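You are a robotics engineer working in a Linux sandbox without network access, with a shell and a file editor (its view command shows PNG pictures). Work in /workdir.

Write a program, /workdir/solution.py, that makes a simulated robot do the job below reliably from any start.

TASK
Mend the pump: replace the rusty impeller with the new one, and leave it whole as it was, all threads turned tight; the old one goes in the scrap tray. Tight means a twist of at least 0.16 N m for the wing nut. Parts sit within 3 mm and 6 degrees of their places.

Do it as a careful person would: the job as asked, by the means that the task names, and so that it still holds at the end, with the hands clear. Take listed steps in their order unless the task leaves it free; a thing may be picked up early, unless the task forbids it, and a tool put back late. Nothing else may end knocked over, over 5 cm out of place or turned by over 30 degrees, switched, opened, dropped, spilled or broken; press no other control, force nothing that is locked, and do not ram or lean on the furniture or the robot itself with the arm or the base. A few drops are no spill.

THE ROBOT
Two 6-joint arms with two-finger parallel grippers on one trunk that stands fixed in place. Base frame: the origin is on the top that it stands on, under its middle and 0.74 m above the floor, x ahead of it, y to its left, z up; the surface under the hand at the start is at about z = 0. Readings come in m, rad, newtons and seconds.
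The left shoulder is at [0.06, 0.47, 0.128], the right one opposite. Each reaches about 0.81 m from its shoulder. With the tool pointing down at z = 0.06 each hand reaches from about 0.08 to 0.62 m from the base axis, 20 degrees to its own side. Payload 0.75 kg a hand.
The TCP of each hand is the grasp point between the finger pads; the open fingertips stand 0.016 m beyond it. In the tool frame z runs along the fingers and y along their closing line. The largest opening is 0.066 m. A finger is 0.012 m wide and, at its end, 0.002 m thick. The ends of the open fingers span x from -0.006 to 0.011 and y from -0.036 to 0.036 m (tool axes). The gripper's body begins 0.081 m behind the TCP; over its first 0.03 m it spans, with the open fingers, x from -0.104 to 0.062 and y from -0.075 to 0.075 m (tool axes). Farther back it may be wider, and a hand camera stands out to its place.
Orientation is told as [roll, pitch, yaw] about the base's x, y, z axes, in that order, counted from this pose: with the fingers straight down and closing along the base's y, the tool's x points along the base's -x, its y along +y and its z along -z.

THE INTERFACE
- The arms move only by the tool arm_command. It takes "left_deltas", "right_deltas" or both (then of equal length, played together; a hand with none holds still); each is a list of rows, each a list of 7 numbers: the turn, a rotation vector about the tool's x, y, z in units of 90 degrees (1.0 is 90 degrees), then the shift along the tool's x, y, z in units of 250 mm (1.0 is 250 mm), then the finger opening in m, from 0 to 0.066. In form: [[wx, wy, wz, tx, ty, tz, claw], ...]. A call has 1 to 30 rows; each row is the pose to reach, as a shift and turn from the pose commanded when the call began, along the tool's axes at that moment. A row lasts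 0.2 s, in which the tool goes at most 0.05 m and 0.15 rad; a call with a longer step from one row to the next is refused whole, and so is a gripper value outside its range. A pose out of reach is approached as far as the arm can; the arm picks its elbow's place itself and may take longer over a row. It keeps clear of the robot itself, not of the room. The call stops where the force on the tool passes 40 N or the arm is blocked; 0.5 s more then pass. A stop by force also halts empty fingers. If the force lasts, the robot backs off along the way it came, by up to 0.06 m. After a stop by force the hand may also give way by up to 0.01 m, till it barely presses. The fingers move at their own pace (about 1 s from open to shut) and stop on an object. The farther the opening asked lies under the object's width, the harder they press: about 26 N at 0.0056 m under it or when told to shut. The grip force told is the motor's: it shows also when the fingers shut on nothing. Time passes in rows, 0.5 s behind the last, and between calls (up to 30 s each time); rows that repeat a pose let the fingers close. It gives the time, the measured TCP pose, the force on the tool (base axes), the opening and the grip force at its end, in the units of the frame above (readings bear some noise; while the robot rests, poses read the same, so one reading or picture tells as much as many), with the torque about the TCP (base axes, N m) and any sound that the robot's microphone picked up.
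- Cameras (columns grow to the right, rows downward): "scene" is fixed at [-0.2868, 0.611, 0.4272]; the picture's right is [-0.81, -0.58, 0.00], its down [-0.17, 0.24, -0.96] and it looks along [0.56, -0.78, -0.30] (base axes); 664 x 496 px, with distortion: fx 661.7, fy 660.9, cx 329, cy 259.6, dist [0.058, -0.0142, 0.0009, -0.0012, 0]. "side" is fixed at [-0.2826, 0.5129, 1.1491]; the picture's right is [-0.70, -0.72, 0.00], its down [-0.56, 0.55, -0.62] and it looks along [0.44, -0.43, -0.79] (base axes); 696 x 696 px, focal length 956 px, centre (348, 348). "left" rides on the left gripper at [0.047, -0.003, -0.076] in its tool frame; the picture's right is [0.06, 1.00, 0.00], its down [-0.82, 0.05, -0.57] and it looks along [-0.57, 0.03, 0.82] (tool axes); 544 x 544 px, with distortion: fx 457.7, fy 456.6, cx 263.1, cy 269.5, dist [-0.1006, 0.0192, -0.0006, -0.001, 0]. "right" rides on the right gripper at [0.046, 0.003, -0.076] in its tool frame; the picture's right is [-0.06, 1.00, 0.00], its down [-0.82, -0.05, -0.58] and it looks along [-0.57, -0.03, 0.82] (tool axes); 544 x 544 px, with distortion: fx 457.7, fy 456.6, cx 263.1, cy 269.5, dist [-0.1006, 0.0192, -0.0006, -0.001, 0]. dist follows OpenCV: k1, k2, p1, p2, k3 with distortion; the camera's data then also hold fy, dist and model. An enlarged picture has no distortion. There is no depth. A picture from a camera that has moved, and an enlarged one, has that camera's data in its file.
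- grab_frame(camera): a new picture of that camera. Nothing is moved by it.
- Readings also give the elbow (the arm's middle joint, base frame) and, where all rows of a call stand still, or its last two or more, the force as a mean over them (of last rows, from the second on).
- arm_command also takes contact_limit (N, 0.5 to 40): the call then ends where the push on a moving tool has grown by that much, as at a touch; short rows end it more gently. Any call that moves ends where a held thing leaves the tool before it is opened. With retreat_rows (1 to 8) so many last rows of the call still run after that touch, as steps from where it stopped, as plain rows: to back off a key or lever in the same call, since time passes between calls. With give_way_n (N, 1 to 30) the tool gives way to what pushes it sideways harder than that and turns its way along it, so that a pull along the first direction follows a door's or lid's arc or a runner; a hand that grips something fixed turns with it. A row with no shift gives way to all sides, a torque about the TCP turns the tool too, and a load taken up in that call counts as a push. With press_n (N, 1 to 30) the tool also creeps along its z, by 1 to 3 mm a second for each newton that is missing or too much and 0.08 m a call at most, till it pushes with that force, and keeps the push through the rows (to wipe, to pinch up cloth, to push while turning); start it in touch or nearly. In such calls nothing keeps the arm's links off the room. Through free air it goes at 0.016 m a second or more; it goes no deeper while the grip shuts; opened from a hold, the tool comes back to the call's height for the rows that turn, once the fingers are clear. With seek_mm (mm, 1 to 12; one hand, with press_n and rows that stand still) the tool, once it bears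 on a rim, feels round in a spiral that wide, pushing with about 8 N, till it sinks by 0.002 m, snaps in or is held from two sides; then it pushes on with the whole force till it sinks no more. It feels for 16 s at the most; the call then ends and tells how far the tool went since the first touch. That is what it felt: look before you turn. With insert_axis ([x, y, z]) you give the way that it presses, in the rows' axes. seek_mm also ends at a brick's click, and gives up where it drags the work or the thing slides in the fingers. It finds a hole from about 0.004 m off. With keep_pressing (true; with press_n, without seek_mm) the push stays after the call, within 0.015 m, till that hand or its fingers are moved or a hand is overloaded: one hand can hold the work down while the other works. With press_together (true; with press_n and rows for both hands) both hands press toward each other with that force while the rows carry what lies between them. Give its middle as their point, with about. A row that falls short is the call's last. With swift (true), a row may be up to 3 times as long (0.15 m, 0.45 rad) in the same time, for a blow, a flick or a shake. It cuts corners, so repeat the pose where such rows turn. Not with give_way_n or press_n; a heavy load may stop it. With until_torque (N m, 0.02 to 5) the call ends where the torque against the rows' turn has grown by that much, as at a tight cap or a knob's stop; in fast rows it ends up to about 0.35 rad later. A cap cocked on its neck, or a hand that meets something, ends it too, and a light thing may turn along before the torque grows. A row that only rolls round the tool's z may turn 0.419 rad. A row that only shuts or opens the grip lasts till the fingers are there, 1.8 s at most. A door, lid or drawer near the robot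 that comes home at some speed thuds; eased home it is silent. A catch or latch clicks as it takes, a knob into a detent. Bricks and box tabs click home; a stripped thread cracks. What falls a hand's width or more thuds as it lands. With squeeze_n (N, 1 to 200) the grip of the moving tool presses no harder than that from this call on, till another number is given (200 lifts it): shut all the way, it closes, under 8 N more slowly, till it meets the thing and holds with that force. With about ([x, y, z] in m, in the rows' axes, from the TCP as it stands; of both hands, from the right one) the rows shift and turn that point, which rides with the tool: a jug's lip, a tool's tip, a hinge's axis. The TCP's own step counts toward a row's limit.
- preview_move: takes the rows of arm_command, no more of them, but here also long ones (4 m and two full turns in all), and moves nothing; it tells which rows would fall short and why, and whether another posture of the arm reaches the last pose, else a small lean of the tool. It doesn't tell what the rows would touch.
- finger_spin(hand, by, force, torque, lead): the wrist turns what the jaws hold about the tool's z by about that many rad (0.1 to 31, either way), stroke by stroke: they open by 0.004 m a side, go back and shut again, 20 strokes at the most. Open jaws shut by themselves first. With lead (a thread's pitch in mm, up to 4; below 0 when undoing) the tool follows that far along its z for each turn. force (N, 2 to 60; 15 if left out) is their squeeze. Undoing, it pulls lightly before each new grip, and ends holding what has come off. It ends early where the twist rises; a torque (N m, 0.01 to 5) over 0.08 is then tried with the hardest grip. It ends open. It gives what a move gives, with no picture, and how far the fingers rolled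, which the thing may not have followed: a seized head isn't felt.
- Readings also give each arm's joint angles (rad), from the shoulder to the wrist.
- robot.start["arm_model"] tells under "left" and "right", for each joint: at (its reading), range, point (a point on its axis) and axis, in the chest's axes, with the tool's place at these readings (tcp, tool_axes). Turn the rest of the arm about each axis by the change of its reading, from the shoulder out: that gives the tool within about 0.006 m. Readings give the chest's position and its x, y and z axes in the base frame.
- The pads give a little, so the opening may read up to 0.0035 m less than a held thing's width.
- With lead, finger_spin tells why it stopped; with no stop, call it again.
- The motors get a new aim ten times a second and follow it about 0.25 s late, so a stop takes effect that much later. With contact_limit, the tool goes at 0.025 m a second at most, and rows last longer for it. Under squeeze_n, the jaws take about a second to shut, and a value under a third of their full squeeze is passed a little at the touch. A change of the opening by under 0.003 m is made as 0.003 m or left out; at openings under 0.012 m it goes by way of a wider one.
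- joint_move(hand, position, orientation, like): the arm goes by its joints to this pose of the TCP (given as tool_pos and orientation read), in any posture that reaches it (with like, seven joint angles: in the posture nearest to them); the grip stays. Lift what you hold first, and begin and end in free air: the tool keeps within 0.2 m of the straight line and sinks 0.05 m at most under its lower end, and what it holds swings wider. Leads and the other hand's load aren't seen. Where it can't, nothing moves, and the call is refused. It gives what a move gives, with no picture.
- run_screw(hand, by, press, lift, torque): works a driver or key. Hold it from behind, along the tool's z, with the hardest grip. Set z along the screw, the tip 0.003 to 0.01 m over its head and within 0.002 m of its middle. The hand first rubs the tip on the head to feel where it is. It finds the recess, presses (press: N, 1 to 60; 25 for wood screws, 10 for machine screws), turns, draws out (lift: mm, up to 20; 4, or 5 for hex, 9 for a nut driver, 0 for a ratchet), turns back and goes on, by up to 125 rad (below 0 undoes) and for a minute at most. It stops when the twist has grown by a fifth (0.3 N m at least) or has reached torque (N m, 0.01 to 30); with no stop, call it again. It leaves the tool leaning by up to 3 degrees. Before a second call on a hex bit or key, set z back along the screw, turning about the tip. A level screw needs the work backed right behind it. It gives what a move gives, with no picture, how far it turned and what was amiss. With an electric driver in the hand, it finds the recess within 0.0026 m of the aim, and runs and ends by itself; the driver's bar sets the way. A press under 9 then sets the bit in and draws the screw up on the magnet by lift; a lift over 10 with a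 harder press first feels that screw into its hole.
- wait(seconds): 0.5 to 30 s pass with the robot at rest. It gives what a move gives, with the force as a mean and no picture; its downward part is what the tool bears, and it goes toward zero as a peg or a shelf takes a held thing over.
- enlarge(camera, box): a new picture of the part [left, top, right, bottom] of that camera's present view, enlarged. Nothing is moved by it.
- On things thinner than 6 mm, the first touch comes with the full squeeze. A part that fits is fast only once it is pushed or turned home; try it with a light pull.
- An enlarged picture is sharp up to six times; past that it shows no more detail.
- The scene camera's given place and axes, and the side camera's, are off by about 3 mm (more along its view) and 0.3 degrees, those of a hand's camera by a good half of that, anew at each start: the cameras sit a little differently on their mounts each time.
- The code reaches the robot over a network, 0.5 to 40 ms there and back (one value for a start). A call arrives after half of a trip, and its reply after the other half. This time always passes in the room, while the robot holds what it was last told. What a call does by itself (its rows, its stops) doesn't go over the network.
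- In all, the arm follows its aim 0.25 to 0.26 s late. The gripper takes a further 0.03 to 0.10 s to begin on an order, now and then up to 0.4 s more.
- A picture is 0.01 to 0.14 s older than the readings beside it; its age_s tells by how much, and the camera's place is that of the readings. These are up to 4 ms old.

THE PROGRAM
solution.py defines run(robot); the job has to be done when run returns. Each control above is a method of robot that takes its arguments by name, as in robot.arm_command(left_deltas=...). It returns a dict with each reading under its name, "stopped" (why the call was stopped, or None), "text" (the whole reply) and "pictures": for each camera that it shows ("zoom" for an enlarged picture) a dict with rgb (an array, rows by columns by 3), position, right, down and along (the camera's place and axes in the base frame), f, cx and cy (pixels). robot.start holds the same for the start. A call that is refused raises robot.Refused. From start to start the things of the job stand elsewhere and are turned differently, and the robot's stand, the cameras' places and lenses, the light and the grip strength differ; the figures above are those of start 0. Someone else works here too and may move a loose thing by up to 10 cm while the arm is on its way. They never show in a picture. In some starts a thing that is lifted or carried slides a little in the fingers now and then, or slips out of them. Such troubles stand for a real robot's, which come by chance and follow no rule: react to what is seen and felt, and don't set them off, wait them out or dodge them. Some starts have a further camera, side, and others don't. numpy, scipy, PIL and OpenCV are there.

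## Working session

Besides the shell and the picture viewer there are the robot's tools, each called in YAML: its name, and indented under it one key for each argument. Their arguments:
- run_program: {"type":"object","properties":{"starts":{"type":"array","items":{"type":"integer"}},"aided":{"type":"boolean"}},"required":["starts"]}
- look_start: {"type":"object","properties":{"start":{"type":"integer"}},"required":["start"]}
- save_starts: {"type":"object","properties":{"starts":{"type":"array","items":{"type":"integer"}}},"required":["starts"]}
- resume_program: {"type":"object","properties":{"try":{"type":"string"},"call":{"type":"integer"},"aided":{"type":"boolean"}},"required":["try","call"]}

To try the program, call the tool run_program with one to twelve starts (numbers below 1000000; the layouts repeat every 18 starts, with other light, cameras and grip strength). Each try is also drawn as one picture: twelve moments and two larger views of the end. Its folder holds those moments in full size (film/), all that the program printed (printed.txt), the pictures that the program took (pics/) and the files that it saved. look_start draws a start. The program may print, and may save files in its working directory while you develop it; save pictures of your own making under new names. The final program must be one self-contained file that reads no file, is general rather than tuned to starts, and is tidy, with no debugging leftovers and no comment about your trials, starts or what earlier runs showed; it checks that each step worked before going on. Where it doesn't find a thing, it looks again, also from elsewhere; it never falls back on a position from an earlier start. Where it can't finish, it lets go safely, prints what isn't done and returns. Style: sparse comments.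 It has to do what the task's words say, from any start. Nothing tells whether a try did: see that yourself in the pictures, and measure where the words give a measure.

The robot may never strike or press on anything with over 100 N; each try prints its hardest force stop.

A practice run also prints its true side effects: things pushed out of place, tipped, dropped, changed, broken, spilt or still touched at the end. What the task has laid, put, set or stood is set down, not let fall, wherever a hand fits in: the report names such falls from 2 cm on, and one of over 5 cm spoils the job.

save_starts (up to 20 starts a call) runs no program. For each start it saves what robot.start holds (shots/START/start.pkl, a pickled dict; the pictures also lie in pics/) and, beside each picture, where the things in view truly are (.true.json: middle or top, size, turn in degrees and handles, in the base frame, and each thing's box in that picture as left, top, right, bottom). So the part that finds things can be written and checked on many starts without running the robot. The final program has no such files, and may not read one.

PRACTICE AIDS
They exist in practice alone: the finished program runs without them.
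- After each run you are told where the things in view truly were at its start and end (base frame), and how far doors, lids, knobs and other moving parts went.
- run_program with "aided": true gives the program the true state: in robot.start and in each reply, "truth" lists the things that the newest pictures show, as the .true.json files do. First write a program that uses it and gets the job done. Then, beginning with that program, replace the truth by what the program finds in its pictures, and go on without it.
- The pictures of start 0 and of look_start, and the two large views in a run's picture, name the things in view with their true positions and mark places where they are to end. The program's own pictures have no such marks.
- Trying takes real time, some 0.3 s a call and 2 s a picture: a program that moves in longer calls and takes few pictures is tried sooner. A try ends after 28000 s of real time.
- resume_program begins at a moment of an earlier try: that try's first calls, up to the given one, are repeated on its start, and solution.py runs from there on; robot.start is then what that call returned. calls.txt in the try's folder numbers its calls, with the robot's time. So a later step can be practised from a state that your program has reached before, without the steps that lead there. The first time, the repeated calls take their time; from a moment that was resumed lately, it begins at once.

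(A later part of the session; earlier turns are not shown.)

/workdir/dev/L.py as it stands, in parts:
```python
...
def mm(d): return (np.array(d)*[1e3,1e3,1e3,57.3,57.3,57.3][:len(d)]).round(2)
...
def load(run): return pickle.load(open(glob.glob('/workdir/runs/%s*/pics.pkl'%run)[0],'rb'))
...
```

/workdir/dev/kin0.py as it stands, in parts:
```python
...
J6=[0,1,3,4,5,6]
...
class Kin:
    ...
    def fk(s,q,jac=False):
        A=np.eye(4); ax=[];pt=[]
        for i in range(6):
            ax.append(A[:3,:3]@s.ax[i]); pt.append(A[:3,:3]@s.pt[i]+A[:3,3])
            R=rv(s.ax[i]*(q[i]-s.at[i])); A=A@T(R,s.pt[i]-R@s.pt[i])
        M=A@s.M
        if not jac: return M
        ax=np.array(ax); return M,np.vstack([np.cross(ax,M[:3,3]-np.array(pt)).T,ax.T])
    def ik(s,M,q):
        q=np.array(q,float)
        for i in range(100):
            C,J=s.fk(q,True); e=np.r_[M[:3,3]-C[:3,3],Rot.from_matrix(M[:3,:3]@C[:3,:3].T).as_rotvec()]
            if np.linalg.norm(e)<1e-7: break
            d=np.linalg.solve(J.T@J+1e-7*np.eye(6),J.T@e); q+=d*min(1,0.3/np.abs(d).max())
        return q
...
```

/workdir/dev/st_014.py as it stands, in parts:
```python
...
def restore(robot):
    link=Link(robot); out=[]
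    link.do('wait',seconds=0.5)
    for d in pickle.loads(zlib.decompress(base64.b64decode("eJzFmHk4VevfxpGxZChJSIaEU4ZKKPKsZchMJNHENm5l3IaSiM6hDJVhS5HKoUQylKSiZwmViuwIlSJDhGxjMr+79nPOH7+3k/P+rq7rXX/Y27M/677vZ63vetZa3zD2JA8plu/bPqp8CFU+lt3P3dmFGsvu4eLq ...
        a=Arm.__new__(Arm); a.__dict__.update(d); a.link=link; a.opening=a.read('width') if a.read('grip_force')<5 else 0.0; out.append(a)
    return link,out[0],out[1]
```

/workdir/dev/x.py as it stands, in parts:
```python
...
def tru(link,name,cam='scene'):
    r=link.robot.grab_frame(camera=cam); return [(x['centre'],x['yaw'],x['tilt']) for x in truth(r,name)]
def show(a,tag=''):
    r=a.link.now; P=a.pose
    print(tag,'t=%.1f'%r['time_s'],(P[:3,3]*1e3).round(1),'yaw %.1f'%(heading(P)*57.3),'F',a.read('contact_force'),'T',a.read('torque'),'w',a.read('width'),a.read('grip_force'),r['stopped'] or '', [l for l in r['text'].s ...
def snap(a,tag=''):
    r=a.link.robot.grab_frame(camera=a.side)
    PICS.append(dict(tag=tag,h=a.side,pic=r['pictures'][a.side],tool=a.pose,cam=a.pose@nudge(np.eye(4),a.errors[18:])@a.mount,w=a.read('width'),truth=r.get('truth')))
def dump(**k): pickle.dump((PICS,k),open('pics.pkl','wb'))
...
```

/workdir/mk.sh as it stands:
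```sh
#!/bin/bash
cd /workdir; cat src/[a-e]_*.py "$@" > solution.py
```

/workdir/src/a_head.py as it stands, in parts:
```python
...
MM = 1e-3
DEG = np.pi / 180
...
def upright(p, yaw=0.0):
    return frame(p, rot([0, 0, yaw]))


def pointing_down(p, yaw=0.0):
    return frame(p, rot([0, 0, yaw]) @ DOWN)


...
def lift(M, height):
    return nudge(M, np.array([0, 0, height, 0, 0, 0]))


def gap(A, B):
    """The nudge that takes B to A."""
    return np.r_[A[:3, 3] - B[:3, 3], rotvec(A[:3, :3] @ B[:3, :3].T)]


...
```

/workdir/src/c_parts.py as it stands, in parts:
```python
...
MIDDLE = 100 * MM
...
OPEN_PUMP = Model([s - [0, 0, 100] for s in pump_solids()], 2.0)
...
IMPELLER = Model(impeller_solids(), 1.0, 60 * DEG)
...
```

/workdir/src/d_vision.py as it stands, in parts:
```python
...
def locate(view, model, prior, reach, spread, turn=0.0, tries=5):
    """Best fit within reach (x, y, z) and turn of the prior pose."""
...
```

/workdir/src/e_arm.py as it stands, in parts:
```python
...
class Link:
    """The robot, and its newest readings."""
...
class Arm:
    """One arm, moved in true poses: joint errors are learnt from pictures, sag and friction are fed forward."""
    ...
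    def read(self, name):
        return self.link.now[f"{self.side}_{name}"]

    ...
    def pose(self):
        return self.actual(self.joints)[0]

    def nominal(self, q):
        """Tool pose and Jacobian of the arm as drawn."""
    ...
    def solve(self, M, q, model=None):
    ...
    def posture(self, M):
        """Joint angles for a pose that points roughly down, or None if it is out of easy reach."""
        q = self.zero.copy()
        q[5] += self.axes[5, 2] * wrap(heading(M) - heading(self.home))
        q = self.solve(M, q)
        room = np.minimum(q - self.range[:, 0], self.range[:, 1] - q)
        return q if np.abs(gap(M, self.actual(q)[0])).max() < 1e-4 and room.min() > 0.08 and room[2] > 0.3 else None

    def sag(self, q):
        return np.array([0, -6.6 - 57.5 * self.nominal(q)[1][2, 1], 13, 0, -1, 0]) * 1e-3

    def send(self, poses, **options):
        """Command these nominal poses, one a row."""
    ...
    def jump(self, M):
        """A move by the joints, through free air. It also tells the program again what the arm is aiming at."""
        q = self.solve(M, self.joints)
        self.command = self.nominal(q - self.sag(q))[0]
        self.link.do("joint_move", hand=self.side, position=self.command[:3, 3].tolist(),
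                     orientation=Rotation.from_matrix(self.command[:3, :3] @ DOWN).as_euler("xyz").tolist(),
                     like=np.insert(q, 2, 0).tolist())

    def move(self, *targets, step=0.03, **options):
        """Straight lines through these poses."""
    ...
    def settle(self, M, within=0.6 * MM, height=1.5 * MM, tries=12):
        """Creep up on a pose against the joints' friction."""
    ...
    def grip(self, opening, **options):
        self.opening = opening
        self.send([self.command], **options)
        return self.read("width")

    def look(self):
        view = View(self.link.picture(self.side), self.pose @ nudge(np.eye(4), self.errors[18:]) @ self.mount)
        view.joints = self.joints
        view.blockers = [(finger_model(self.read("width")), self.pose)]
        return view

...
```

resume_program:
  try: "014_start0"
  call: 279
  aided: true

```text
start 0: the program ran to its end; ended at 586 s after 163 calls; force stops 0; side effects: none; picture: runs/018_start0/film.png
truly, at the start (base frame, m): new impeller middle [0.186, -0.137, 0.014], turned 3.0 degrees; pump cover middle [0.31, -0.003, 0.109], turned -90.0 degrees; wing nut middle [0.31, 0.055, 0.113], turned -90.0 degrees; wing nut middle [0.31, -0.061, 0.113], turned -90.0 degrees; rusty impeller middle [0.31, -0.003, 0.094], turned -90.0 degrees; scrap top [0.271, 0.153, 0.004], turned 179.0 degrees; scrap tray middle [0.271, 0.153, 0.014], turned 179.0 degrees; pump leaflet middle [0.614, -0.097, 0.133], turned -93.0 degrees
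truly, at the end (base frame, m): new impeller middle [0.315, -0.001, 0.135], turned 26.0 degrees; pump cover middle [0.24, -0.269, 0.017], turned -90.0 degrees; wing nut middle [0.103, 0.261, 0.011], turned 78.0 degrees; wing nut middle [0.101, -0.26, 0.011], turned 94.0 degrees; rusty impeller middle [0.301, -0.002, 0.106], turned -90.0 degrees; scrap top [0.271, 0.153, 0.004], turned 179.0 degrees; scrap tray middle [0.271, 0.153, 0.014], turned 179.0 degrees; pump leaflet middle [0.614, -0.097, 0.133], turned -93.0 degrees
.32 [-0.4   0.61 16.96 -0.83 -2.49  2.54] [([0.309, -0.002, 0.11], -88.0, 3)]
  4.2 t=487.9 [307.9  -0.7 131.4] yaw 0.4 F [5.7, 9.4, -0.4] T [-0.02, -0.02, -0.03] w 0.017 25.7  
  8.1 t=491.0 [308.2  -0.8 135.4] yaw 0.2 F [5.2, 9.3, 0.5] T [-0.03, -0.04, -0.02] w 0.017 25.7  
== 7 0.11 [ 0.07  0.03 18.27 -0.08  0.07  1.13] [([0.3, -0.003, 0.106], -88.0, 39)]
[([0.3, -0.003, 0.106], -88.0, 39)]
 t=494.4 [311.1  -2.  157.4] yaw -0.3 F [5.5, 9.6, 2.0] T [-0.06, -0.01, -0.08] w 0.0499 0.0  
down 8.0: [-0.08  0.78  9.07  0.15 -0.09 -0.03] t=498.9 [ 359.9 -169.2   41.1] yaw -0.0 F [0.1, 0.8, 1.7] T [-0.09, 0.01, -0.05] w 0.0499 0.0  
down 4.0: [-0.06  0.67  4.86  0.14 -0.1   0.07] t=500.1 [ 359.9 -169.3   36.9] yaw 0.1 F [0.3, 0.9, 1.3] T [-0.08, 0.05, -0.05] w 0.0499 0.1  
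down 2.0: [0.26 0.76 1.84 0.15 0.01 0.06] t=501.0 [ 360.3 -169.2   33.8] yaw 0.1 F [-0.3, 0.5, 1.5] T [-0.04, -0.03, -0.05] w 0.0499 0.0  
down 0.0: [ 0.98  0.84  0.04  0.24 -0.23  0.05] t=501.9 [ 361.  -169.2   32. ] yaw 0.0 F [0.5, 0.9, 1.3] T [-0.05, 0.05, 0.0] w 0.0499 0.2  
   pick 0.27 [  0.41   0.45   0.59   0.08   0.03 -20.46]
   width 0.0174 [-0.35 -0.46  0.71  0.02  0.04 -0.19]
   held 0.28 [ 0.02 -0.35  1.03  0.17 -0.38 -0.43]
   pump 0.46 share 0.37 [0.11 0.19 0.16 0.01 0.   0.  ]
False
imp 16.0: [ 1.7   1.2  39.32  2.08 -1.33 -0.23] t=552.9 [311.8  -1.7 149.2] yaw 17.5 F [0.6, -0.7, 20.6] T [-0.21, 0.16, -0.01] w 0.0174 25.6  
imp 13.0: [ 1.71  1.11 39.27  2.51 -1.4  -0.18] t=556.2 [311.8  -1.8 149.1] yaw 17.6 F [0.5, -1.2, 23.5] T [-0.28, 0.17, 0.05] w 0.0174 25.6  
imp 10.0: [ 1.91  1.31 39.26  2.48 -1.52 -0.18] t=559.8 [312.   -1.6 149.1] yaw 17.6 F [-4.5, -10.2, 19.7] T [-0.07, 0.15, 0.02] w 0.0174 25.9  
imp 7.0: [ 2.22  1.53 39.2   3.11 -1.9  -0.25] t=563.7 [312.3  -1.4 149. ] yaw 17.5 F [-3.2, -9.8, 21.7] T [-0.09, 0.05, -0.02] w 0.0177 26.0  
imp 4.0: [ 2.73  1.44 39.02  3.4  -2.13 -0.25] t=567.9 [312.8  -1.4 148.9] yaw 17.5 F [1.2, -0.8, 29.8] T [-0.35, 0.2, 0.01] w 0.0174 26.3  
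imp 0.0: [ 3.23  1.73 39.02  3.42 -2.24 -0.25] t=572.4 [313.3  -1.2 148.9] yaw 17.5 F [-3.7, -8.8, 25.4] T [-0.28, 0.17, 0.02] w 0.0174 25.5  
imp -4.0: [ 4.25  1.84 38.66  4.02 -2.51 -0.31] t=577.4 [314.3  -1.  148.5] yaw 17.5 F [1.9, -2.4, 36.6] T [-0.48, 0.3, -0.04] w 0.0174 26.3  
imp -8.0: [ 4.97  2.05 38.68  4.37 -2.78 -0.42] t=582.7 [315.   -0.8 148.5] yaw 17.4 F [-5.2, -14.2, 29.0] T [-0.17, 0.13, 0.01] w 0.0174 25.9  
[([0.315, 0.0, 0.135], 26.0, 8)]
[([0.315, -0.001, 0.135], 26.0, 8)]
```

```bash
cd /workdir; ls runs | tail -1; head -n 45 runs/018*/printed.txt
```

```text
018_start0
  3.3 t=386.3 [310.7  -2.4 113.4] yaw 0.0 F [6.1, 9.8, -0.1] T [-0.13, -0.08, -0.06] w 0.017 26.2  
  7.0 t=389.4 [310.4  -2.9 117.1] yaw -0.1 F [5.2, 8.7, 0.2] T [-0.1, 0.01, 0.01] w 0.017 25.5  
  11.2 t=392.7 [311.1  -3.3 121.4] yaw -0.1 F [5.2, 8.5, 0.5] T [-0.15, -0.04, -0.04] w 0.017 26.2  
== 0 0.23 [0.26 0.19 0.76 1.16 0.44 0.55] [([0.31, -0.003, 0.095], -90.0, 2)]
  3.0 t=400.4 [310.3  -2.5 113.4] yaw 0.0 F [5.7, 8.3, -0.8] T [-0.21, -0.09, -0.03] w 0.017 25.8  
  7.2 t=403.5 [310.7  -2.8 117.5] yaw -0.1 F [5.1, 8.5, 0.6] T [-0.2, -0.03, -0.04] w 0.017 26.2  
== 1 0.28 [ 0.49 -0.17  1.18  0.4   0.03  0.33] [([0.31, -0.003, 0.096], -90.0, 0)]
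  3.0 t=410.8 [309.4  -2.8 114. ] yaw 0.0 F [4.8, 10.2, -0.6] T [-0.13, -0.02, 0.04] w 0.017 25.9  
  5.9 t=414.1 [309.9  -2.6 117. ] yaw 0.0 F [5.1, 9.8, 1.2] T [-0.18, 0.04, -0.02] w 0.017 25.6  
  9.6 t=417.2 [310.1  -3.  120.6] yaw 0.1 F [5.0, 9.0, -0.1] T [-0.18, 0.03, 0.05] w 0.017 26.3  
== 2 0.29 [ 0.36 -0.18  2.54  0.61 -0.23  0.32] [([0.31, -0.003, 0.097], -90.0, 1)]
  2.6 t=429.6 [310.1  -2.6 114.5] yaw 0.0 F [4.2, 10.2, -0.8] T [-0.12, -0.08, -0.05] w 0.017 26.0  
  5.4 t=432.8 [310.4  -2.5 117.3] yaw -0.1 F [5.5, 9.0, 0.2] T [-0.18, 0.01, -0.02] w 0.017 26.8  
  8.4 t=436.0 [310.6  -2.6 120.3] yaw 0.1 F [5.1, 10.4, -0.8] T [-0.17, 0.03, -0.04] w 0.017 26.7  
== 3 0.29 [ 0.04  0.3   5.34 -0.14 -0.33  0.48] [([0.31, -0.003, 0.099], -90.0, 0)]
  2.7 t=443.1 [310.2  -2.5 117.3] yaw -0.2 F [4.8, 9.1, 0.2] T [-0.16, 0.0, -0.05] w 0.017 26.6  
  5.0 t=446.4 [310.4  -2.6 119.6] yaw -0.1 F [5.4, 9.0, -0.5] T [-0.16, -0.05, -0.02] w 0.017 26.1  
  7.6 t=449.6 [310.3  -2.5 122.2] yaw -0.0 F [4.5, 9.7, -0.7] T [-0.18, 0.04, -0.08] w 0.017 25.8  
== 4 0.31 [ 0.01  0.13  8.25 -0.54 -0.64  0.73] [([0.31, -0.003, 0.102], -90.0, 1)]
  2.3 t=457.1 [308.9  -2.6 120.6] yaw -0.1 F [4.8, 9.0, -0.1] T [-0.17, 0.04, -0.05] w 0.017 25.5  
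  4.5 t=460.2 [309.2  -2.8 122.8] yaw 0.2 F [5.2, 9.2, -0.2] T [-0.16, 0.0, 0.03] w 0.017 26.1  
  7.1 t=463.3 [309.5  -2.8 125.4] yaw 0.2 F [4.9, 8.2, 0.1] T [-0.12, -0.02, 0.05] w 0.017 26.1  
== 5 0.31 [-0.07  0.11 10.74 -0.02 -0.56  1.32] [([0.31, -0.003, 0.104], -89.0, 1)]
  2.1 t=471.4 [310.4  -3.  121.8] yaw 0.1 F [6.1, 9.5, -0.6] T [-0.11, -0.02, -0.02] w 0.017 26.1  
  4.4 t=474.5 [310.   -2.7 124.1] yaw 0.1 F [4.1, 9.1, 0.8] T [-0.13, -0.04, -0.06] w 0.017 26.5  
  8.0 t=477.6 [309.1  -2.  127.7] yaw 0.2 F [4.8, 9.4, 0.8] T [-0.08, -0.05, 0.08] w 0.017 26.2  
== 6 0.32 [-0.4   0.61 16.96 -0.83 -2.49  2.54] [([0.309, -0.002, 0.11], -88.0, 3)]
  4.2 t=487.9 [307.9  -0.7 131.4] yaw 0.4 F [5.7, 9.4, -0.4] T [-0.02, -0.02, -0.03] w 0.017 25.7  
  8.1 t=491.0 [308.2  -0.8 135.4] yaw 0.2 F [5.2, 9.3, 0.5] T [-0.03, -0.04, -0.02] w 0.017 25.7  
== 7 0.11 [ 0.07  0.03 18.27 -0.08  0.07  1.13] [([0.3, -0.003, 0.106], -88.0, 39)]
[([0.3, -0.003, 0.106], -88.0, 39)]
 t=494.4 [311.1  -2.  157.4] yaw -0.3 F [5.5, 9.6, 2.0] T [-0.06, -0.01, -0.08] w 0.0499 0.0  
down 8.0: [-0.08  0.78  9.07  0.15 -0.09 -0.03] t=498.9 [ 359.9 -169.2   41.1] yaw -0.0 F [0.1, 0.8, 1.7] T [-0.09, 0.01, -0.05] w 0.0499 0.0  
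down 4.0: [-0.06  0.67  4.86  0.14 -0.1   0.07] t=500.1 [ 359.9 -169.3   36.9] yaw 0.1 F [0.3, 0.9, 1.3] T [-0.08, 0.05, -0.05] w 0.0499 0.1  
down 2.0: [0.26 0.76 1.84 0.15 0.01 0.06] t=501.0 [ 360.3 -169.2   33.8] yaw 0.1 F [-0.3, 0.5, 1.5] T [-0.04, -0.03, -0.05] w 0.0499 0.0  
down 0.0: [ 0.98  0.84  0.04  0.24 -0.23  0.05] t=501.9 [ 361.  -169.2   32. ] yaw 0.0 F [0.5, 0.9, 1.3] T [-0.05, 0.05, 0.0] w 0.0499 0.2  
   pick 0.27 [  0.41   0.45   0.59   0.08   0.03 -20.46]
   width 0.0174 [-0.35 -0.46  0.71  0.02  0.04 -0.19]
   held 0.28 [ 0.02 -0.35  1.03  0.17 -0.38 -0.43]
   pump 0.46 share 0.37 [0.11 0.19 0.16 0.01 0.   0.  ]
False
imp 16.0: [ 1.7   1.2  39.32  2.08 -1.33 -0.23] t=552.9 [311.8  -1.7 149.2] yaw 17.5 F [0.6, -0.7, 20.6] T [-0.21, 0.16, -0.01] w 0.0174 25.6  
imp 13.0: [ 1.71  1.11 39.27  2.51 -1.4  -0.18] t=556.2 [311.8  -1.8 149.1] yaw 17.6 F [0.5, -1.2, 23.5] T [-0.28, 0.17, 0.05] w 0.0174 25.6  
imp 10.0: [ 1.91  1.31 39.26  2.48 -1.52 -0.18] t=559.8 [312.   -1.6 149.1] yaw 17.6 F [-4.5, -10.2, 19.7] T [-0.07, 0.15, 0.02] w 0.0174 25.9  
imp 7.0: [ 2.22  1.53 39.2   3.11 -1.9  -0.25] t=563.7 [312.3  -1.4 149. ] yaw 17.5 F [-3.2, -9.8, 21.7] T [-0.09, 0.05, -0.02] w 0.0177 26.0  
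```

```bash
cd /workdir; cat > dev/an3.py <<'EOF'
import sys,glob; sys.path.insert(0,'dev')
from kin0 import *
np.set_printoptions(linewidth=200,suppress=True,precision=3)
for f in sorted(glob.glob('runs/011*/log.pkl')):
  out,st=pickle.load(open(f,'rb'))
  for h,log in out.items():
    k=Kin(st,h); Q=np.array([np.array(l['r'][h+'_joint angles'])[J6] for l in log]); C=np.array([k.ik(l['cmd'],q) for l,q in zip(log,Q)])
    Js=np.array([k.fk(q,True)[1] for q in Q]); W=np.array([l['r'][h+'_contact_force']+l['r'][h+'_torque'] for l in log])
    tau=np.einsum('nij,ni->nj',Js,W); lag=Q-C; line=f[9:16]+' '+h[0]
    for j in range(6):
        X=np.c_[lag[:,j],np.ones(len(Q)),Js[:,2,j]*(j in(1,2))]
        p=np.linalg.lstsq(X,tau[:,j],rcond=None)[0]; line+=' | K%5.1f (%.2f/%.2f)'%(p[0],np.std(tau[:,j]-X@p),tau[:,j].std())
        if j in (1,2): line+=' sag %.1f %.1f'%(-p[1]/p[0]*1e3,-p[2]/p[0]*1e3)
    print(line)
EOF
python3 dev/an3.py
```

```text
start0/ l | K 21.8 (0.19/0.22) | K  9.9 (0.60/0.61) sag 1.8 26.8 | K116.4 (0.85/1.41) sag -68.8 -259.0 | K 11.5 (0.14/0.14) | K-23.1 (0.78/0.79) | K  8.7 (0.03/0.06)
start0/ r | K 22.6 (0.18/0.22) | K 12.8 (0.53/0.55) sag 16.1 55.3 | K 97.3 (0.78/1.19) sag -87.1 -330.8 | K 19.7 (0.13/0.14) | K-22.8 (0.76/0.76) | K  8.0 (0.04/0.06)
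start1/ l | K 18.9 (0.20/0.22) | K 15.8 (0.64/0.65) sag -4.3 -21.6 | K130.4 (0.54/1.38) sag 30.8 76.3 | K  4.0 (0.13/0.13) | K-59.0 (0.75/0.77) | K  6.6 (0.04/0.05)
start1/ r | K 16.5 (0.20/0.22) | K 13.1 (0.63/0.65) sag 11.4 39.9 | K133.9 (0.59/1.38) sag -39.2 -167.3 | K 12.2 (0.15/0.15) | K-43.2 (0.83/0.84) | K  8.4 (0.04/0.07)
start12 l | K 23.6 (0.19/0.22) | K 19.0 (0.61/0.64) sag -0.8 -0.6 | K142.3 (0.59/1.32) sag -47.4 -193.0 | K  0.6 (0.14/0.14) | K-27.2 (0.77/0.77) | K  6.9 (0.03/0.05)
start12 r | K 27.6 (0.20/0.23) | K 16.6 (0.61/0.64) sag 19.8 58.5 | K134.6 (0.66/1.33) sag -39.9 -166.8 | K -0.7 (0.14/0.14) | K-56.5 (0.80/0.82) | K  8.2 (0.04/0.06)
start7/ l | K 19.0 (0.21/0.23) | K  6.6 (0.58/0.59) sag -0.3 49.2 | K121.0 (0.59/1.34) sag 22.8 45.5 | K -2.3 (0.16/0.16) | K-48.4 (0.76/0.78) | K  7.2 (0.04/0.06)
start7/ r | K 13.4 (0.21/0.22) | K 11.7 (0.56/0.58) sag 30.1 92.6 | K103.8 (0.83/1.26) sag -40.3 -164.4 | K 11.9 (0.13/0.13) | K-17.5 (0.78/0.78) | K  7.7 (0.04/0.07)
```

```bash
cd /workdir; cat > dev/an4.py <<'EOF'
exec(open('/workdir/dev/L.py').read())
st=pickle.load(open('shots/0/start.pkl','rb'))
class R: start=st
a=Arm(Link(R),'right')
G_=pointing_down([0.31,-0.003,0.109]); q=a.posture(G_); M,J=a.nominal(q); print(q); print(J)
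K=np.array([43,265,227,10,37,10.4])
for d in ([0,0,.01,0,0,0],[0,.012,0,0,0,0],[0.012,0,0,0,0,0],[0,0,0,.07,0,0]):
    dq=np.linalg.solve(J,d); print(d,'dq',dq*1e3,'tau',K*dq,'W',np.linalg.solve(J.T,K*dq))
print('friction',[np.linalg.solve(J.T,np.eye(6)[j]*(K*a.FRICTION)[j]).round(2) for j in range(6)])
print('pure 10N',np.linalg.solve(np.diag(K),J.T@[0,0,10,0,0,0])*1e3, mm(J@np.linalg.solve(np.diag(K),J.T@[0,0,10,0,0,0])))
EOF
python3 dev/an4.py
```

```text
[1.079 0.657 0.982 0.001 1.503 1.078]
[[-0.467 -0.009 -0.104 -0.176 -0.094 -0.   ]
 [ 0.25  -0.017 -0.194  0.094 -0.176 -0.   ]
 [ 0.    -0.53  -0.299  0.     0.     0.   ]
 [ 0.    -0.881 -0.881  0.471 -0.881 -0.001]
 [ 0.     0.472  0.472  0.879  0.472 -0.   ]
 [ 1.     0.    -0.    -0.068  0.001 -1.   ]]
[0, 0, 0.01, 0, 0, 0] dq [ -0.     -3.141 -27.849  -0.001  30.99    0.025] tau [-0.    -0.832 -6.322 -0.     1.147  0.   ] W [ 24.471  45.694  21.42  -10.138   5.426   0.004]
[0, 0.012, 0, 0, 0, 0] dq [ 10.696  48.789 -86.351   0.003  37.554  10.725] tau [  0.46   12.929 -19.602   0.      1.39    0.112] W [105.066 198.478  54.833 -40.874  21.626  -0.094]
[0.012, 0, 0, 0, 0, 0] dq [-19.966  26.127 -46.242  -0.008  20.129 -19.95 ] tau [ -0.859   6.924 -10.497  -0.      0.745  -0.207] W [ 58.548 105.066  29.365 -21.636  12.053   0.217]
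[0, 0, 0, 0.07, 0, 0] dq [ -12.463  -56.848  100.616   33.129 -105.464  -14.801] tau [ -0.536 -15.065  22.84    0.331  -3.902  -0.154] W [-126.212 -238.43   -70.967   51.227  -26.738    0.131]
friction [array([-0.36,  0.19, -0.  , -0.04, -0.07,  0.  ]), array([ 6.35, 11.85, -0.92, -2.37,  1.27,  0.  ]), array([ -6.56, -12.25,  -4.74,   2.45,  -1.31,  -0.  ]), array([-0.  ,  0.  , -0.  ,  0.01,  0.02, -0.  ]), array([ 0.16,  0.29,  0.29, -0.14,  0.07,  0.  ]), array([-0.1 ,  0.06,  0.  , -0.01, -0.02, -0.06])]
pure 10N [  0.    -19.989 -13.183   0.148   0.019   0.   ] [ 1.52  2.9  14.53  1.68 -0.89 -0.  ]
```

```bash
cd /workdir; cat > dev/e3.py <<'EOF'
K=np.array([43,265,227,10,37,10.4])
def run(robot):
    link,L,a=restore(robot); c=[0.31,-0.003]; P=upright([*c,MIDDLE]); S=upright([*c,0.08])
    def lag(tag):
        q=a.joints; qc=a.solve(a.command,q,a.nominal); J=a.nominal(q)[1]
        print(tag,'lag',((qc+a.sag(q)-q)*1e3).round(1),'JtF',(J[:3].T@a.read('contact_force')).round(2),'F',a.read('contact_force'),'T',a.read('torque'),mm(gap(a.pose,G)),a.read('width'))
    G=pointing_down([c[0]-0.037,c[1],0.110],0); a.jump(lift(G,0.04)); a.grip(0); a.settle(lift(G,0.004),1*MM); q0=a.solve(G,a.joints); J=a.nominal(q0)[1]
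    for F in (0,4,8,12,16,20,24,28,20,12,4):
        a.send([a.nominal(q0-a.sag(q0)+J.T@[0,0,-F,0,0,0]/K)[0]]*2); lag('press %d'%F)
    a.move(lift(G,0.04))
    G=pointing_down([c[0],c[1],0.109],0); a.grip(0.035); a.move(lift(G,0.03)); a.settle(lift(G,0.03),1*MM)
    a.move(lift(G,0.001),step=0.01); a.settle(lift(G,0.0005),height=0.0008); a.grip(0); G=a.pose; q0=a.joints; J=a.nominal(q0)[1]
    for F in range(0,38,2):
        a.send([a.nominal(q0-a.sag(q0)+J.T@[0,0,F,0,0,0]/K)[0]]*2); lag('pull %d'%F)
        if a.pose[2,3]>0.118 or link.now['stopped']: break
    print(tru(link,'rusty impeller','right'))
EOF
./mk.sh dev/x.py dev/p.py dev/st_014.py dev/e3.py
```

```text
(no output)
```

resume_program:
  try: "014_start0"
  call: 279
  aided: true

```text
start 0: the program ran to its end; ended at 412 s after 44 calls; force stops 0; side effects: cp worn is still touched; picture: runs/019_start0/film.png
truly, at the start (base frame, m): new impeller middle [0.186, -0.137, 0.014], turned 3.0 degrees; pump cover middle [0.31, -0.003, 0.109], turned -90.0 degrees; wing nut middle [0.31, 0.055, 0.113], turned -90.0 degrees; wing nut middle [0.31, -0.061, 0.113], turned -90.0 degrees; rusty impeller middle [0.31, -0.003, 0.094], turned -90.0 degrees; scrap top [0.271, 0.153, 0.004], turned 179.0 degrees; scrap tray middle [0.271, 0.153, 0.014], turned 179.0 degrees; pump leaflet middle [0.614, -0.097, 0.133], turned -93.0 degrees
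truly, at the end (base frame, m): new impeller middle [0.186, -0.137, 0.014], turned 3.0 degrees; pump cover middle [0.24, -0.269, 0.017], turned -90.0 degrees; wing nut middle [0.103, 0.261, 0.011], turned 78.0 degrees; wing nut middle [0.101, -0.26, 0.011], turned 94.0 degrees; rusty impeller middle [0.31, -0.003, 0.094], turned -90.0 degrees; scrap top [0.271, 0.153, 0.004], turned 179.0 degrees; scrap tray middle [0.271, 0.153, 0.014], turned 179.0 degrees; pump leaflet middle [0.614, -0.097, 0.133], turned -93.0 degrees
2.1  -9.3  -3.5  -2.9  -0.4] JtF [0.05 7.14 4.58 0.08 0.52 0.  ] F [-1.4, -2.4, -13.4] T [0.09, 0.02, 0.0] [-0.    0.1  -0.01 -0.11  0.01  0.  ] 0.017
pull 12 lag [ -0.7 -25.7 -12.4  -3.5  -2.3  -0.8] JtF [-0.03  8.28  5.64  0.07  0.91  0.  ] F [-2.2, -4.2, -15.5] T [0.08, 0.02, 0.03] [-0.01  0.09  0.09 -0.12 -0.05  0.  ] 0.017
pull 14 lag [ -1.4 -31.  -12.7  -2.6  -4.6  -1.6] JtF [0.47 7.88 4.47 0.25 0.01 0.  ] F [-0.9, 0.2, -14.9] T [-0.07, 0.1, -0.03] [-0.01  0.09  0.07 -0.24 -0.1   0.  ] 0.017
pull 16 lag [ -1.4 -35.  -15.3  -3.5  -4.5  -1.6] JtF [ 0.32 10.05  6.89  0.23  1.15  0.  ] F [-3.4, -5.0, -18.8] T [0.05, 0.0, 0.01] [-0.01  0.09  0.07 -0.24 -0.1   0.  ] 0.017
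pull 18 lag [ -1.6 -37.6 -19.6  -3.8  -2.7   0.2] JtF [0.4  9.92 5.89 0.25 0.26 0.  ] F [-1.4, -1.0, -18.7] T [0.09, 0.03, 0.02] [-0.01  0.09  0.28 -0.18 -0.16  0.12] 0.017
pull 20 lag [ -1.8 -41.4 -22.7  -4.7  -2.4   0. ] JtF [ 0.14  6.38  1.61  0.09 -1.93 -0.  ] F [4.3, 8.5, -12.4] T [-0.14, 0.18, -0.02] [-0.11  0.09  0.28 -0.18 -0.16  0.12] 0.017
pull 22 lag [ -1.7 -45.9 -23.6  -5.5  -3.3   0.1] JtF [ 0.3  10.61  6.35  0.22  0.33  0.  ] F [-1.4, -1.4, -20.0] T [0.09, 0.02, -0.03] [-0.01  0.19  0.47 -0.18 -0.16  0.12] 0.017
pull 24 lag [ -2.3 -48.7 -28.1  -4.6  -1.8  -0.6] JtF [ 0.7   9.21  4.71  0.35 -0.49 -0.  ] F [-0.1, 2.6, -17.5] T [0.02, 0.0, -0.05] [-0.02  0.09  0.57 -0.19 -0.27  0.11] 0.017
pull 26 lag [ -2.9 -53.3 -27.   -5.   -5.7  -0.1] JtF [ 0.17  8.92  3.54  0.14 -1.46 -0.  ] F [3.1, 6.4, -17.1] T [-0.19, 0.11, -0.02] [-0.22  0.19  1.37 -0.25 -0.27  0.18] 0.017
pull 28 lag [ -2.8 -57.8 -27.9  -5.9  -6.7  -0. ] JtF [ 0.55 10.89  6.07  0.32 -0.1  -0.  ] F [-0.8, 0.7, -20.6] T [0.02, 0.0, -0.03] [-0.12  0.28  1.56 -0.25 -0.27  0.18] 0.017
pull 30 lag [ -2.6 -61.9 -28.4  -5.8  -8.2   0.1] JtF [ 0.26 10.92  6.42  0.22  0.23  0.  ] F [-1.1, -1.0, -20.6] T [0.02, 0.01, -0.03] [ 0.18  0.28  2.16 -0.25 -0.33  0.18] 0.017
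pull 32 lag [ -3.7 -63.4 -31.8  -3.   -8.1   0.9] JtF [ 0.44  9.99  4.09  0.27 -1.52 -0.  ] F [2.8, 6.9, -19.1] T [-0.17, 0.14, -0.02] [ 0.27  0.08  3.25 -0.27 -0.56  0.29] 0.017
pull 34 lag [ -3.5 -67.6 -33.5  -3.9  -8.7   1.1] JtF [-0.02 10.44  4.76  0.1  -1.11 -0.  ] F [2.6, 4.7, -19.9] T [-0.07, 0.06, -0.06] [ 0.37  0.07  3.45 -0.27 -0.56  0.29] 0.017
pull 36 lag [ -4.1 -71.3 -35.5  -3.   -8.6   0.4] JtF [ 0.67  9.82  3.78  0.36 -1.72 -0.  ] F [2.9, 8.0, -18.8] T [-0.19, 0.1, -0.05] [ 0.47  0.17  3.75 -0.27 -0.67  0.29] 0.017
[([0.31, -0.003, 0.094], -90.0, 1)]
```

```bash
cd /workdir; ls runs | tail -1; head -n 22 runs/019*/printed.txt
```

```text
019_start0
press 0 lag [ 1.2  0.6  9.3  0.4 -8.1 -2.5] JtF [ 0.23 -0.13 -0.44  0.08 -0.33 -0.  ] F [0.3, 1.7, 0.2] T [-0.09, -0.02, 0.03] [ 0.84  0.2   3.05  0.08 -0.06 -0.2 ] 0.0
press 4 lag [ 0.9  7.8 10.   1.6 -1.5 -2.7] JtF [-0.48 -0.95 -0.89 -0.2  -0.3  -0.  ] F [1.5, 1.0, 1.8] T [-0.04, 0.03, 0.08] [ 0.75  0.61  1.46  0.19 -0.07 -0.21] 0.0
press 8 lag [ 0.5 17.1  4.6  3.2  4.9 -3.3] JtF [ 0.18 -2.59 -1.93  0.04 -0.38 -0.  ] F [0.5, 1.9, 5.0] T [-0.09, 0.0, 0.03] [ 0.05 -0.28 -0.85  0.08 -0.01 -0.22] 0.0
press 12 lag [ 0.5 24.9  9.8  5.1  4.6 -3.3] JtF [ 0.17 -3.19 -2.    0.04 -0.13 -0.  ] F [0.0, 0.8, 6.2] T [0.11, -0.06, -0.01] [ 0.05 -0.28 -0.85  0.08 -0.01 -0.22] 0.0
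press 16 lag [ 1.8 32.8 14.7  3.7  4.3 -3.6] JtF [-0.49 -6.03 -4.03 -0.24 -0.46 -0.  ] F [1.9, 1.8, 11.7] T [0.01, -0.08, 0.01] [ 0.06 -0.37 -0.83  0.15  0.16 -0.34] 0.0
press 20 lag [ 1.8 40.6 19.9  5.6  4.  -3.6] JtF [-0.74 -7.6  -4.17 -0.34  0.23  0.  ] F [0.9, -1.5, 14.9] T [0.01, -0.04, 0.07] [ 0.06 -0.37 -0.83  0.15  0.16 -0.34] 0.0
press 24 lag [ 2.6 46.7 27.8  5.9  0.9 -4.6] JtF [-0.22 -8.56 -4.46 -0.14  0.47  0.  ] F [-0.5, -2.1, 16.8] T [0.1, -0.11, 0.07] [ 0.16 -0.37 -0.83  0.1   0.28 -0.45] 0.0
press 28 lag [ 4.3 54.8 32.4  3.3  1.4 -2.4] JtF [ -0.29 -11.07  -5.95  -0.17   0.44   0.  ] F [-0.3, -2.0, 21.7] T [0.11, -0.11, -0.08] [ 0.17 -0.37 -0.81  0.23  0.5  -0.44] 0.0
press 20 lag [ 4.3 39.4 21.9 -0.4  2.  -0.4] JtF [-0.06 -8.79 -5.55 -0.07 -0.38 -0.  ] F [1.0, 1.9, 17.1] T [0.0, 0.03, -0.05] [ 0.17 -0.37 -0.81  0.23  0.5  -0.33] 0.0
press 12 lag [ 2.9 23.3 12.6 -0.5  1.3 -0.2] JtF [-0.18 -5.02 -3.57 -0.11 -0.58 -0.  ] F [1.6, 2.6, 9.7] T [0.02, 0.02, -0.04] [ 0.16 -0.37 -0.83  0.11  0.33 -0.22] 0.0
press 4 lag [ 2.7  7.2  3.2 -2.8 -2.3 -0.6] JtF [0.11 0.49 0.6  0.05 0.28 0.  ] F [-0.8, -1.2, -0.9] T [0.06, 0.03, 0.0] [ 0.05 -0.98 -0.85 -0.12  0.35 -0.21] 0.0
pull 0 lag [-0. -0.  0. -0. -0.  0.] JtF [-0.17 -0.65 -1.11 -0.08 -0.71 -0.  ] F [2.0, 3.0, 1.1] T [-0.12, 0.11, -0.01] [-0.  0.  0.  0.  0.  0.] 0.017
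pull 2 lag [ 0.  -4.  -2.6 -0.9  0.1  0. ] JtF [0.12 3.96 3.32 0.09 1.03 0.  ] F [-2.7, -4.5, -7.3] T [0.09, -0.1, 0.0] [ 0. -0.  0.  0.  0.  0.] 0.017
pull 4 lag [-0.1 -8.4 -4.5 -1.7 -0.1 -0.1] JtF [-0.11  5.37  4.58  0.02  1.48  0.  ] F [-3.4, -6.7, -9.9] T [0.16, 0.04, 0.02] [ 0.   0.1 -0.  -0.   0.   0. ] 0.017
pull 6 lag [  0.3 -14.9  -2.7  -3.6  -4.5   0.4] JtF [ 0.06  3.16  1.08  0.04 -0.69 -0.  ] F [1.5, 3.0, -6.1] T [-0.14, 0.08, -0.03] [-0.    0.1  -0.01 -0.11  0.12  0.01] 0.017
pull 8 lag [  0.3 -18.8  -5.3  -4.5  -4.4   0.4] JtF [0.28 5.4  3.14 0.15 0.07 0.  ] F [-0.7, -0.2, -10.2] T [-0.05, 0.07, 0.01] [-0.    0.1  -0.01 -0.11  0.12  0.01] 0.017
pull 10 lag [ -0.4 -22.1  -9.3  -3.5  -2.9  -0.4] JtF [0.05 7.14 4.58 0.08 0.52 0.  ] F [-1.4, -2.4, -13.4] T [0.09, 0.02, 0.0] [-0.    0.1  -0.01 -0.11  0.01  0.  ] 0.017
pull 12 lag [ -0.7 -25.7 -12.4  -3.5  -2.3  -0.8] JtF [-0.03  8.28  5.64  0.07  0.91  0.  ] F [-2.2, -4.2, -15.5] T [0.08, 0.02, 0.03] [-0.01  0.09  0.09 -0.12 -0.05  0.  ] 0.017
pull 14 lag [ -1.4 -31.  -12.7  -2.6  -4.6  -1.6] JtF [0.47 7.88 4.47 0.25 0.01 0.  ] F [-0.9, 0.2, -14.9] T [-0.07, 0.1, -0.03] [-0.01  0.09  0.07 -0.24 -0.1   0.  ] 0.017
pull 16 lag [ -1.4 -35.  -15.3  -3.5  -4.5  -1.6] JtF [ 0.32 10.05  6.89  0.23  1.15  0.  ] F [-3.4, -5.0, -18.8] T [0.05, 0.0, 0.01] [-0.01  0.09  0.07 -0.24 -0.1   0.  ] 0.017
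pull 18 lag [ -1.6 -37.6 -19.6  -3.8  -2.7   0.2] JtF [0.4  9.92 5.89 0.25 0.26 0.  ] F [-1.4, -1.0, -18.7] T [0.09, 0.03, 0.02] [-0.01  0.09  0.28 -0.18 -0.16  0.12] 0.017
pull 20 lag [ -1.8 -41.4 -22.7  -4.7  -2.4   0. ] JtF [ 0.14  6.38  1.61  0.09 -1.93 -0.  ] F [4.3, 8.5, -12.4] T [-0.14, 0.18, -0.02] [-0.11  0.09  0.28 -0.18 -0.16  0.12] 0.017
```

```bash
cd /workdir; cat > dev/e3.py <<'EOF'
K=np.array([43,230,200,10,37,10.4])
def run(robot):
    link,L,a=restore(robot); c=[0.31,-0.003]; P=upright([*c,MIDDLE]); S=upright([*c,0.08])
    def height(h):
        a.grip(0.045); v=a.look(); v.blockers.append((OPEN_PUMP,P))
        f=locate(v,IMPELLER,lift(S,h),(0,0,.005),[.0003,.0003,.01,.02,.02,.2],0.15); return gap(f.pose,S)[2]
    yaw=np.arctan2(c[1]+0.47,c[0]-0.06)
    G=pointing_down([c[0],c[1],0.109],yaw); a.jump(lift(G,0.06)); a.grip(0.035); a.settle(lift(G,0.03),1*MM); a.move(lift(G,0.001),step=0.01); h=0
    for m,f,p in [(.3,0,9),(.3,-6,9),(.3,6,9),(.6,0,9),(.6,-6,9),(.15,0,15),(.3,0,15),(0,8,15),(.3,0,3),(.6,-6,3),(.3,-12,9)]:
        a.settle(lift(G,h+0.0005),height=0.0008); a.grip(0); M=a.pose; q0=a.joints; J=a.nominal(q0)[1]; ex,ey=M[:3,0],M[:3,1]
        def cmd(s,p=p): return a.nominal(q0-a.sag(q0)+J.T@np.r_[s*f*ey+[0,0,p],s*m*ex]/K+np.linalg.solve(J,np.r_[0,0,0,s*0.02*ex*np.sign(m)]))[0]
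        a.send([cmd(0)]+[cmd(s) for s in (1,1,-1,-1)*3]+[cmd(1)]*2); tilt=mm(gap(a.pose,M)); w=a.read('width'); a.send([cmd(s) for s in (-1,-1)+(1,1,-1,-1)*2]+[cmd(0)]); dz=a.pose[2,3]-M[2,3]; F=a.read('contact_force')
        a.move(a.pose); h2=height(h); print('m f p',m,f,p,'hand %.1f imp %.1f -> %.1f'%(dz*1e3,h*1e3,h2*1e3),tilt,w,F); h=h2
        if h>0.0012:
            a.settle(lift(G,h),height=0.001); a.grip(0); q0=a.joints; z=a.pose[2,3]; out=[]
            for F in range(12,44,4):
                a.send([a.nominal(q0-a.sag(q0)+J.T@[0,0,-F,0,0,0]/K)[0]]*2); out.append('%.1f:%.0f'%((a.pose[2,3]-z)*1e3,a.read('contact_force')[2]))
                if a.read('contact_force')[2]>31 or link.now['stopped']: break
            a.move(a.pose); h=height(h/2); print('    push',*out,'-> %.1f'%(h*1e3))
    print(tru(link,'rusty impeller','right'))
EOF
./mk.sh dev/x.py dev/p.py dev/st_014.py dev/e3.py
```

```text
(no output)
```

resume_program:
  try: "014_start0"
  call: 279
  aided: true

```text
start 0: the program ran to its end; ended at 652 s after 261 calls; force stops 0; side effects: none; picture: runs/020_start0/film.png
truly, at the start (base frame, m): new impeller middle [0.186, -0.137, 0.014], turned 3.0 degrees; pump cover middle [0.31, -0.003, 0.109], turned -90.0 degrees; wing nut middle [0.31, 0.055, 0.113], turned -90.0 degrees; wing nut middle [0.31, -0.061, 0.113], turned -90.0 degrees; rusty impeller middle [0.31, -0.003, 0.094], turned -90.0 degrees; scrap top [0.271, 0.153, 0.004], turned 179.0 degrees; scrap tray middle [0.271, 0.153, 0.014], turned 179.0 degrees; pump leaflet middle [0.614, -0.097, 0.133], turned -93.0 degrees
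truly, at the end (base frame, m): new impeller middle [0.186, -0.137, 0.014], turned 3.0 degrees; pump cover middle [0.24, -0.269, 0.017], turned -90.0 degrees; wing nut middle [0.103, 0.261, 0.011], turned 78.0 degrees; wing nut middle [0.101, -0.26, 0.011], turned 94.0 degrees; rusty impeller middle [0.31, -0.003, 0.094], turned -90.0 degrees; scrap top [0.271, 0.153, 0.004], turned 179.0 degrees; scrap tray middle [0.271, 0.153, 0.014], turned 179.0 degrees; pump leaflet middle [0.614, -0.097, 0.133], turned -93.0 degrees
m f p 0.3 0 9 hand 3.3 imp 0.0 -> 0.5 [-0.5   0.95  1.82 -0.93 -2.05  0.81] 0.017 [1.2, 3.2, -4.1]
m f p 0.3 -6 9 hand 17.0 imp 0.5 -> 1.0 [-0.52  2.16 10.17 -2.1  -5.01  2.25] 0.0174 [-0.2, -1.8, -0.7]
m f p 0.3 6 9 hand 29.0 imp 1.0 -> 2.5 [ 25.32 -11.63  24.68   2.04  -2.77  -1.94] 0.0 [-1.1, -3.9, -1.3]
    push 0.1:4 0.1:7 -0.1:9 -0.3:14 -3.4:18 -7.9:19 -9.5:24 -9.5:28 -> -0.8
m f p 0.6 0 9 hand 9.9 imp -0.8 -> 1.2 [-0.24  1.91  5.33 -1.21 -3.34  1.62] 0.0174 [3.8, 10.0, -4.8]
    push -0.0:6 0.1:5 0.0:12 0.0:17 -4.5:16 -8.7:18 -8.7:23 -8.8:31 -> 0.6
m f p 0.6 -6 9 hand 31.2 imp 0.6 -> -1.4 [ 63.15 -34.15  24.05  -3.09 -10.33  -3.69] 0.0 [0.8, 0.1, -0.2]
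m f p 0.15 0 15 hand 4.2 imp -1.4 -> 0.9 [-0.49  1.15  2.44 -0.75 -1.95  0.45] 0.017 [1.2, 4.5, -18.3]
m f p 0.3 0 15 hand 31.6 imp 0.9 -> -0.7 [-0.01  1.34  3.59 -0.86 -2.69  0.77] 0.017 [-2.0, -4.0, -1.5]
m f p 0 8 15 hand 46.3 imp -0.7 -> 0.9 [ 74.89 -43.35  36.1   -0.92  -9.79  -5.89] 0.0 [-3.6, -6.2, -2.3]
m f p 0.3 0 3 hand 3.6 imp 0.9 -> 2.6 [-0.99  1.26  2.03 -0.86 -2.02  0.74] 0.017 [-1.5, -1.9, -13.9]
    push 0.0:3 0.0:7 0.0:8 -1.0:13 -2.9:17 -6.5:18 -12.0:18 -12.1:26 -> 0.4
m f p 0.6 -6 3 hand 22.7 imp 0.4 -> 0.2 [ 63.63 -36.27  20.03  -4.31 -10.34  -3.9 ] 0.0 [0.9, 0.5, 1.2]
m f p 0.3 -12 9 hand 15.7 imp 0.2 -> -0.0 [-2.54  1.5   4.74 -4.2  -8.08  3.92] 0.0177 [3.3, -3.5, 0.7]
[([0.31, -0.003, 0.094], -90.0, 2)]
```

```bash
cd /workdir; ls runs | tail -1; head -n 6 runs/020*/printed.txt
```

```text
020_start0
m f p 0.3 0 9 hand 3.3 imp 0.0 -> 0.5 [-0.5   0.95  1.82 -0.93 -2.05  0.81] 0.017 [1.2, 3.2, -4.1]
m f p 0.3 -6 9 hand 17.0 imp 0.5 -> 1.0 [-0.52  2.16 10.17 -2.1  -5.01  2.25] 0.0174 [-0.2, -1.8, -0.7]
m f p 0.3 6 9 hand 29.0 imp 1.0 -> 2.5 [ 25.32 -11.63  24.68   2.04  -2.77  -1.94] 0.0 [-1.1, -3.9, -1.3]
    push 0.1:4 0.1:7 -0.1:9 -0.3:14 -3.4:18 -7.9:19 -9.5:24 -9.5:28 -> -0.8
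m f p 0.6 0 9 hand 9.9 imp -0.8 -> 1.2 [-0.24  1.91  5.33 -1.21 -3.34  1.62] 0.0174 [3.8, 10.0, -4.8]
    push -0.0:6 0.1:5 0.0:12 0.0:17 -4.5:16 -8.7:18 -8.7:23 -8.8:31 -> 0.6
```

```bash
cd /workdir; cat > dev/e3.py <<'EOF'
K=np.array([43,230,200,10,37,10.4])
def run(robot):
    link,L,a=restore(robot); c=[0.31,-0.003]; P=upright([*c,MIDDLE]); S=upright([*c,0.08])
    def height(): return tru(link,'rusty impeller','right')[0][0][2]-0.094
    yaw=90*DEG
    G=pointing_down([c[0],c[1],0.1005],yaw); a.jump(lift(G,0.06)); a.grip(0.028); a.settle(lift(G,0.03),1*MM); a.move(lift(G,0.001),step=0.005); h=0; show(a); snap(a)
    for m,f,p in [(0,0,24),(.3,0,3),(.5,0,3),(.3,0,9),(.5,0,9),(.5,-5,6),(.5,5,6),(.2,0,15),(.8,0,3)]:
        a.settle(lift(G,h+0.0005),height=0.0008); a.grip(0); M=a.pose; q0=a.joints; J=a.nominal(q0)[1]; ex,ey=M[:3,0],M[:3,1]; show(a); snap(a)
        def cmd(s,p=p): return a.nominal(q0-a.sag(q0)+J.T@np.r_[s*f*ey+[0,0,p],s*m*ex]/K+np.linalg.solve(J,np.r_[0,0,0,s*0.02*ex*np.sign(m)]))[0]
        a.send([cmd(0)]+[cmd(s) for s in (1,1,-1,-1)*3]+[cmd(1)]*2); tilt=mm(gap(a.pose,M)); w=a.read('width'); a.send([cmd(s) for s in (-1,-1)+(1,1,-1,-1)*2]+[cmd(0)]); dz=a.pose[2,3]-M[2,3]; F=a.read('contact_force')
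        a.move(a.pose); h2=height(); print('m f p',m,f,p,'hand %.1f imp %.1f -> %.1f'%(dz*1e3,h*1e3,h2*1e3),tilt,w,F); h=h2
        if h>0.013: break
        if h>0.0012:
            q0=a.joints; z=a.pose[2,3]; out=[]
            for F in range(12,44,4):
                a.send([a.nominal(q0-a.sag(q0)+J.T@[0,0,-F,0,0,0]/K)[0]]*2); out.append('%.1f:%.0f'%((a.pose[2,3]-z)*1e3,a.read('contact_force')[2]))
                if a.read('contact_force')[2]>31 or link.now['stopped']: break
            a.move(a.pose); h=height(); print('    push',*out,'-> %.1f'%(h*1e3))
        a.grip(0.026)
    dump()
EOF
./mk.sh dev/x.py dev/p.py dev/st_014.py dev/e3.py
```

```text
(no output)
```

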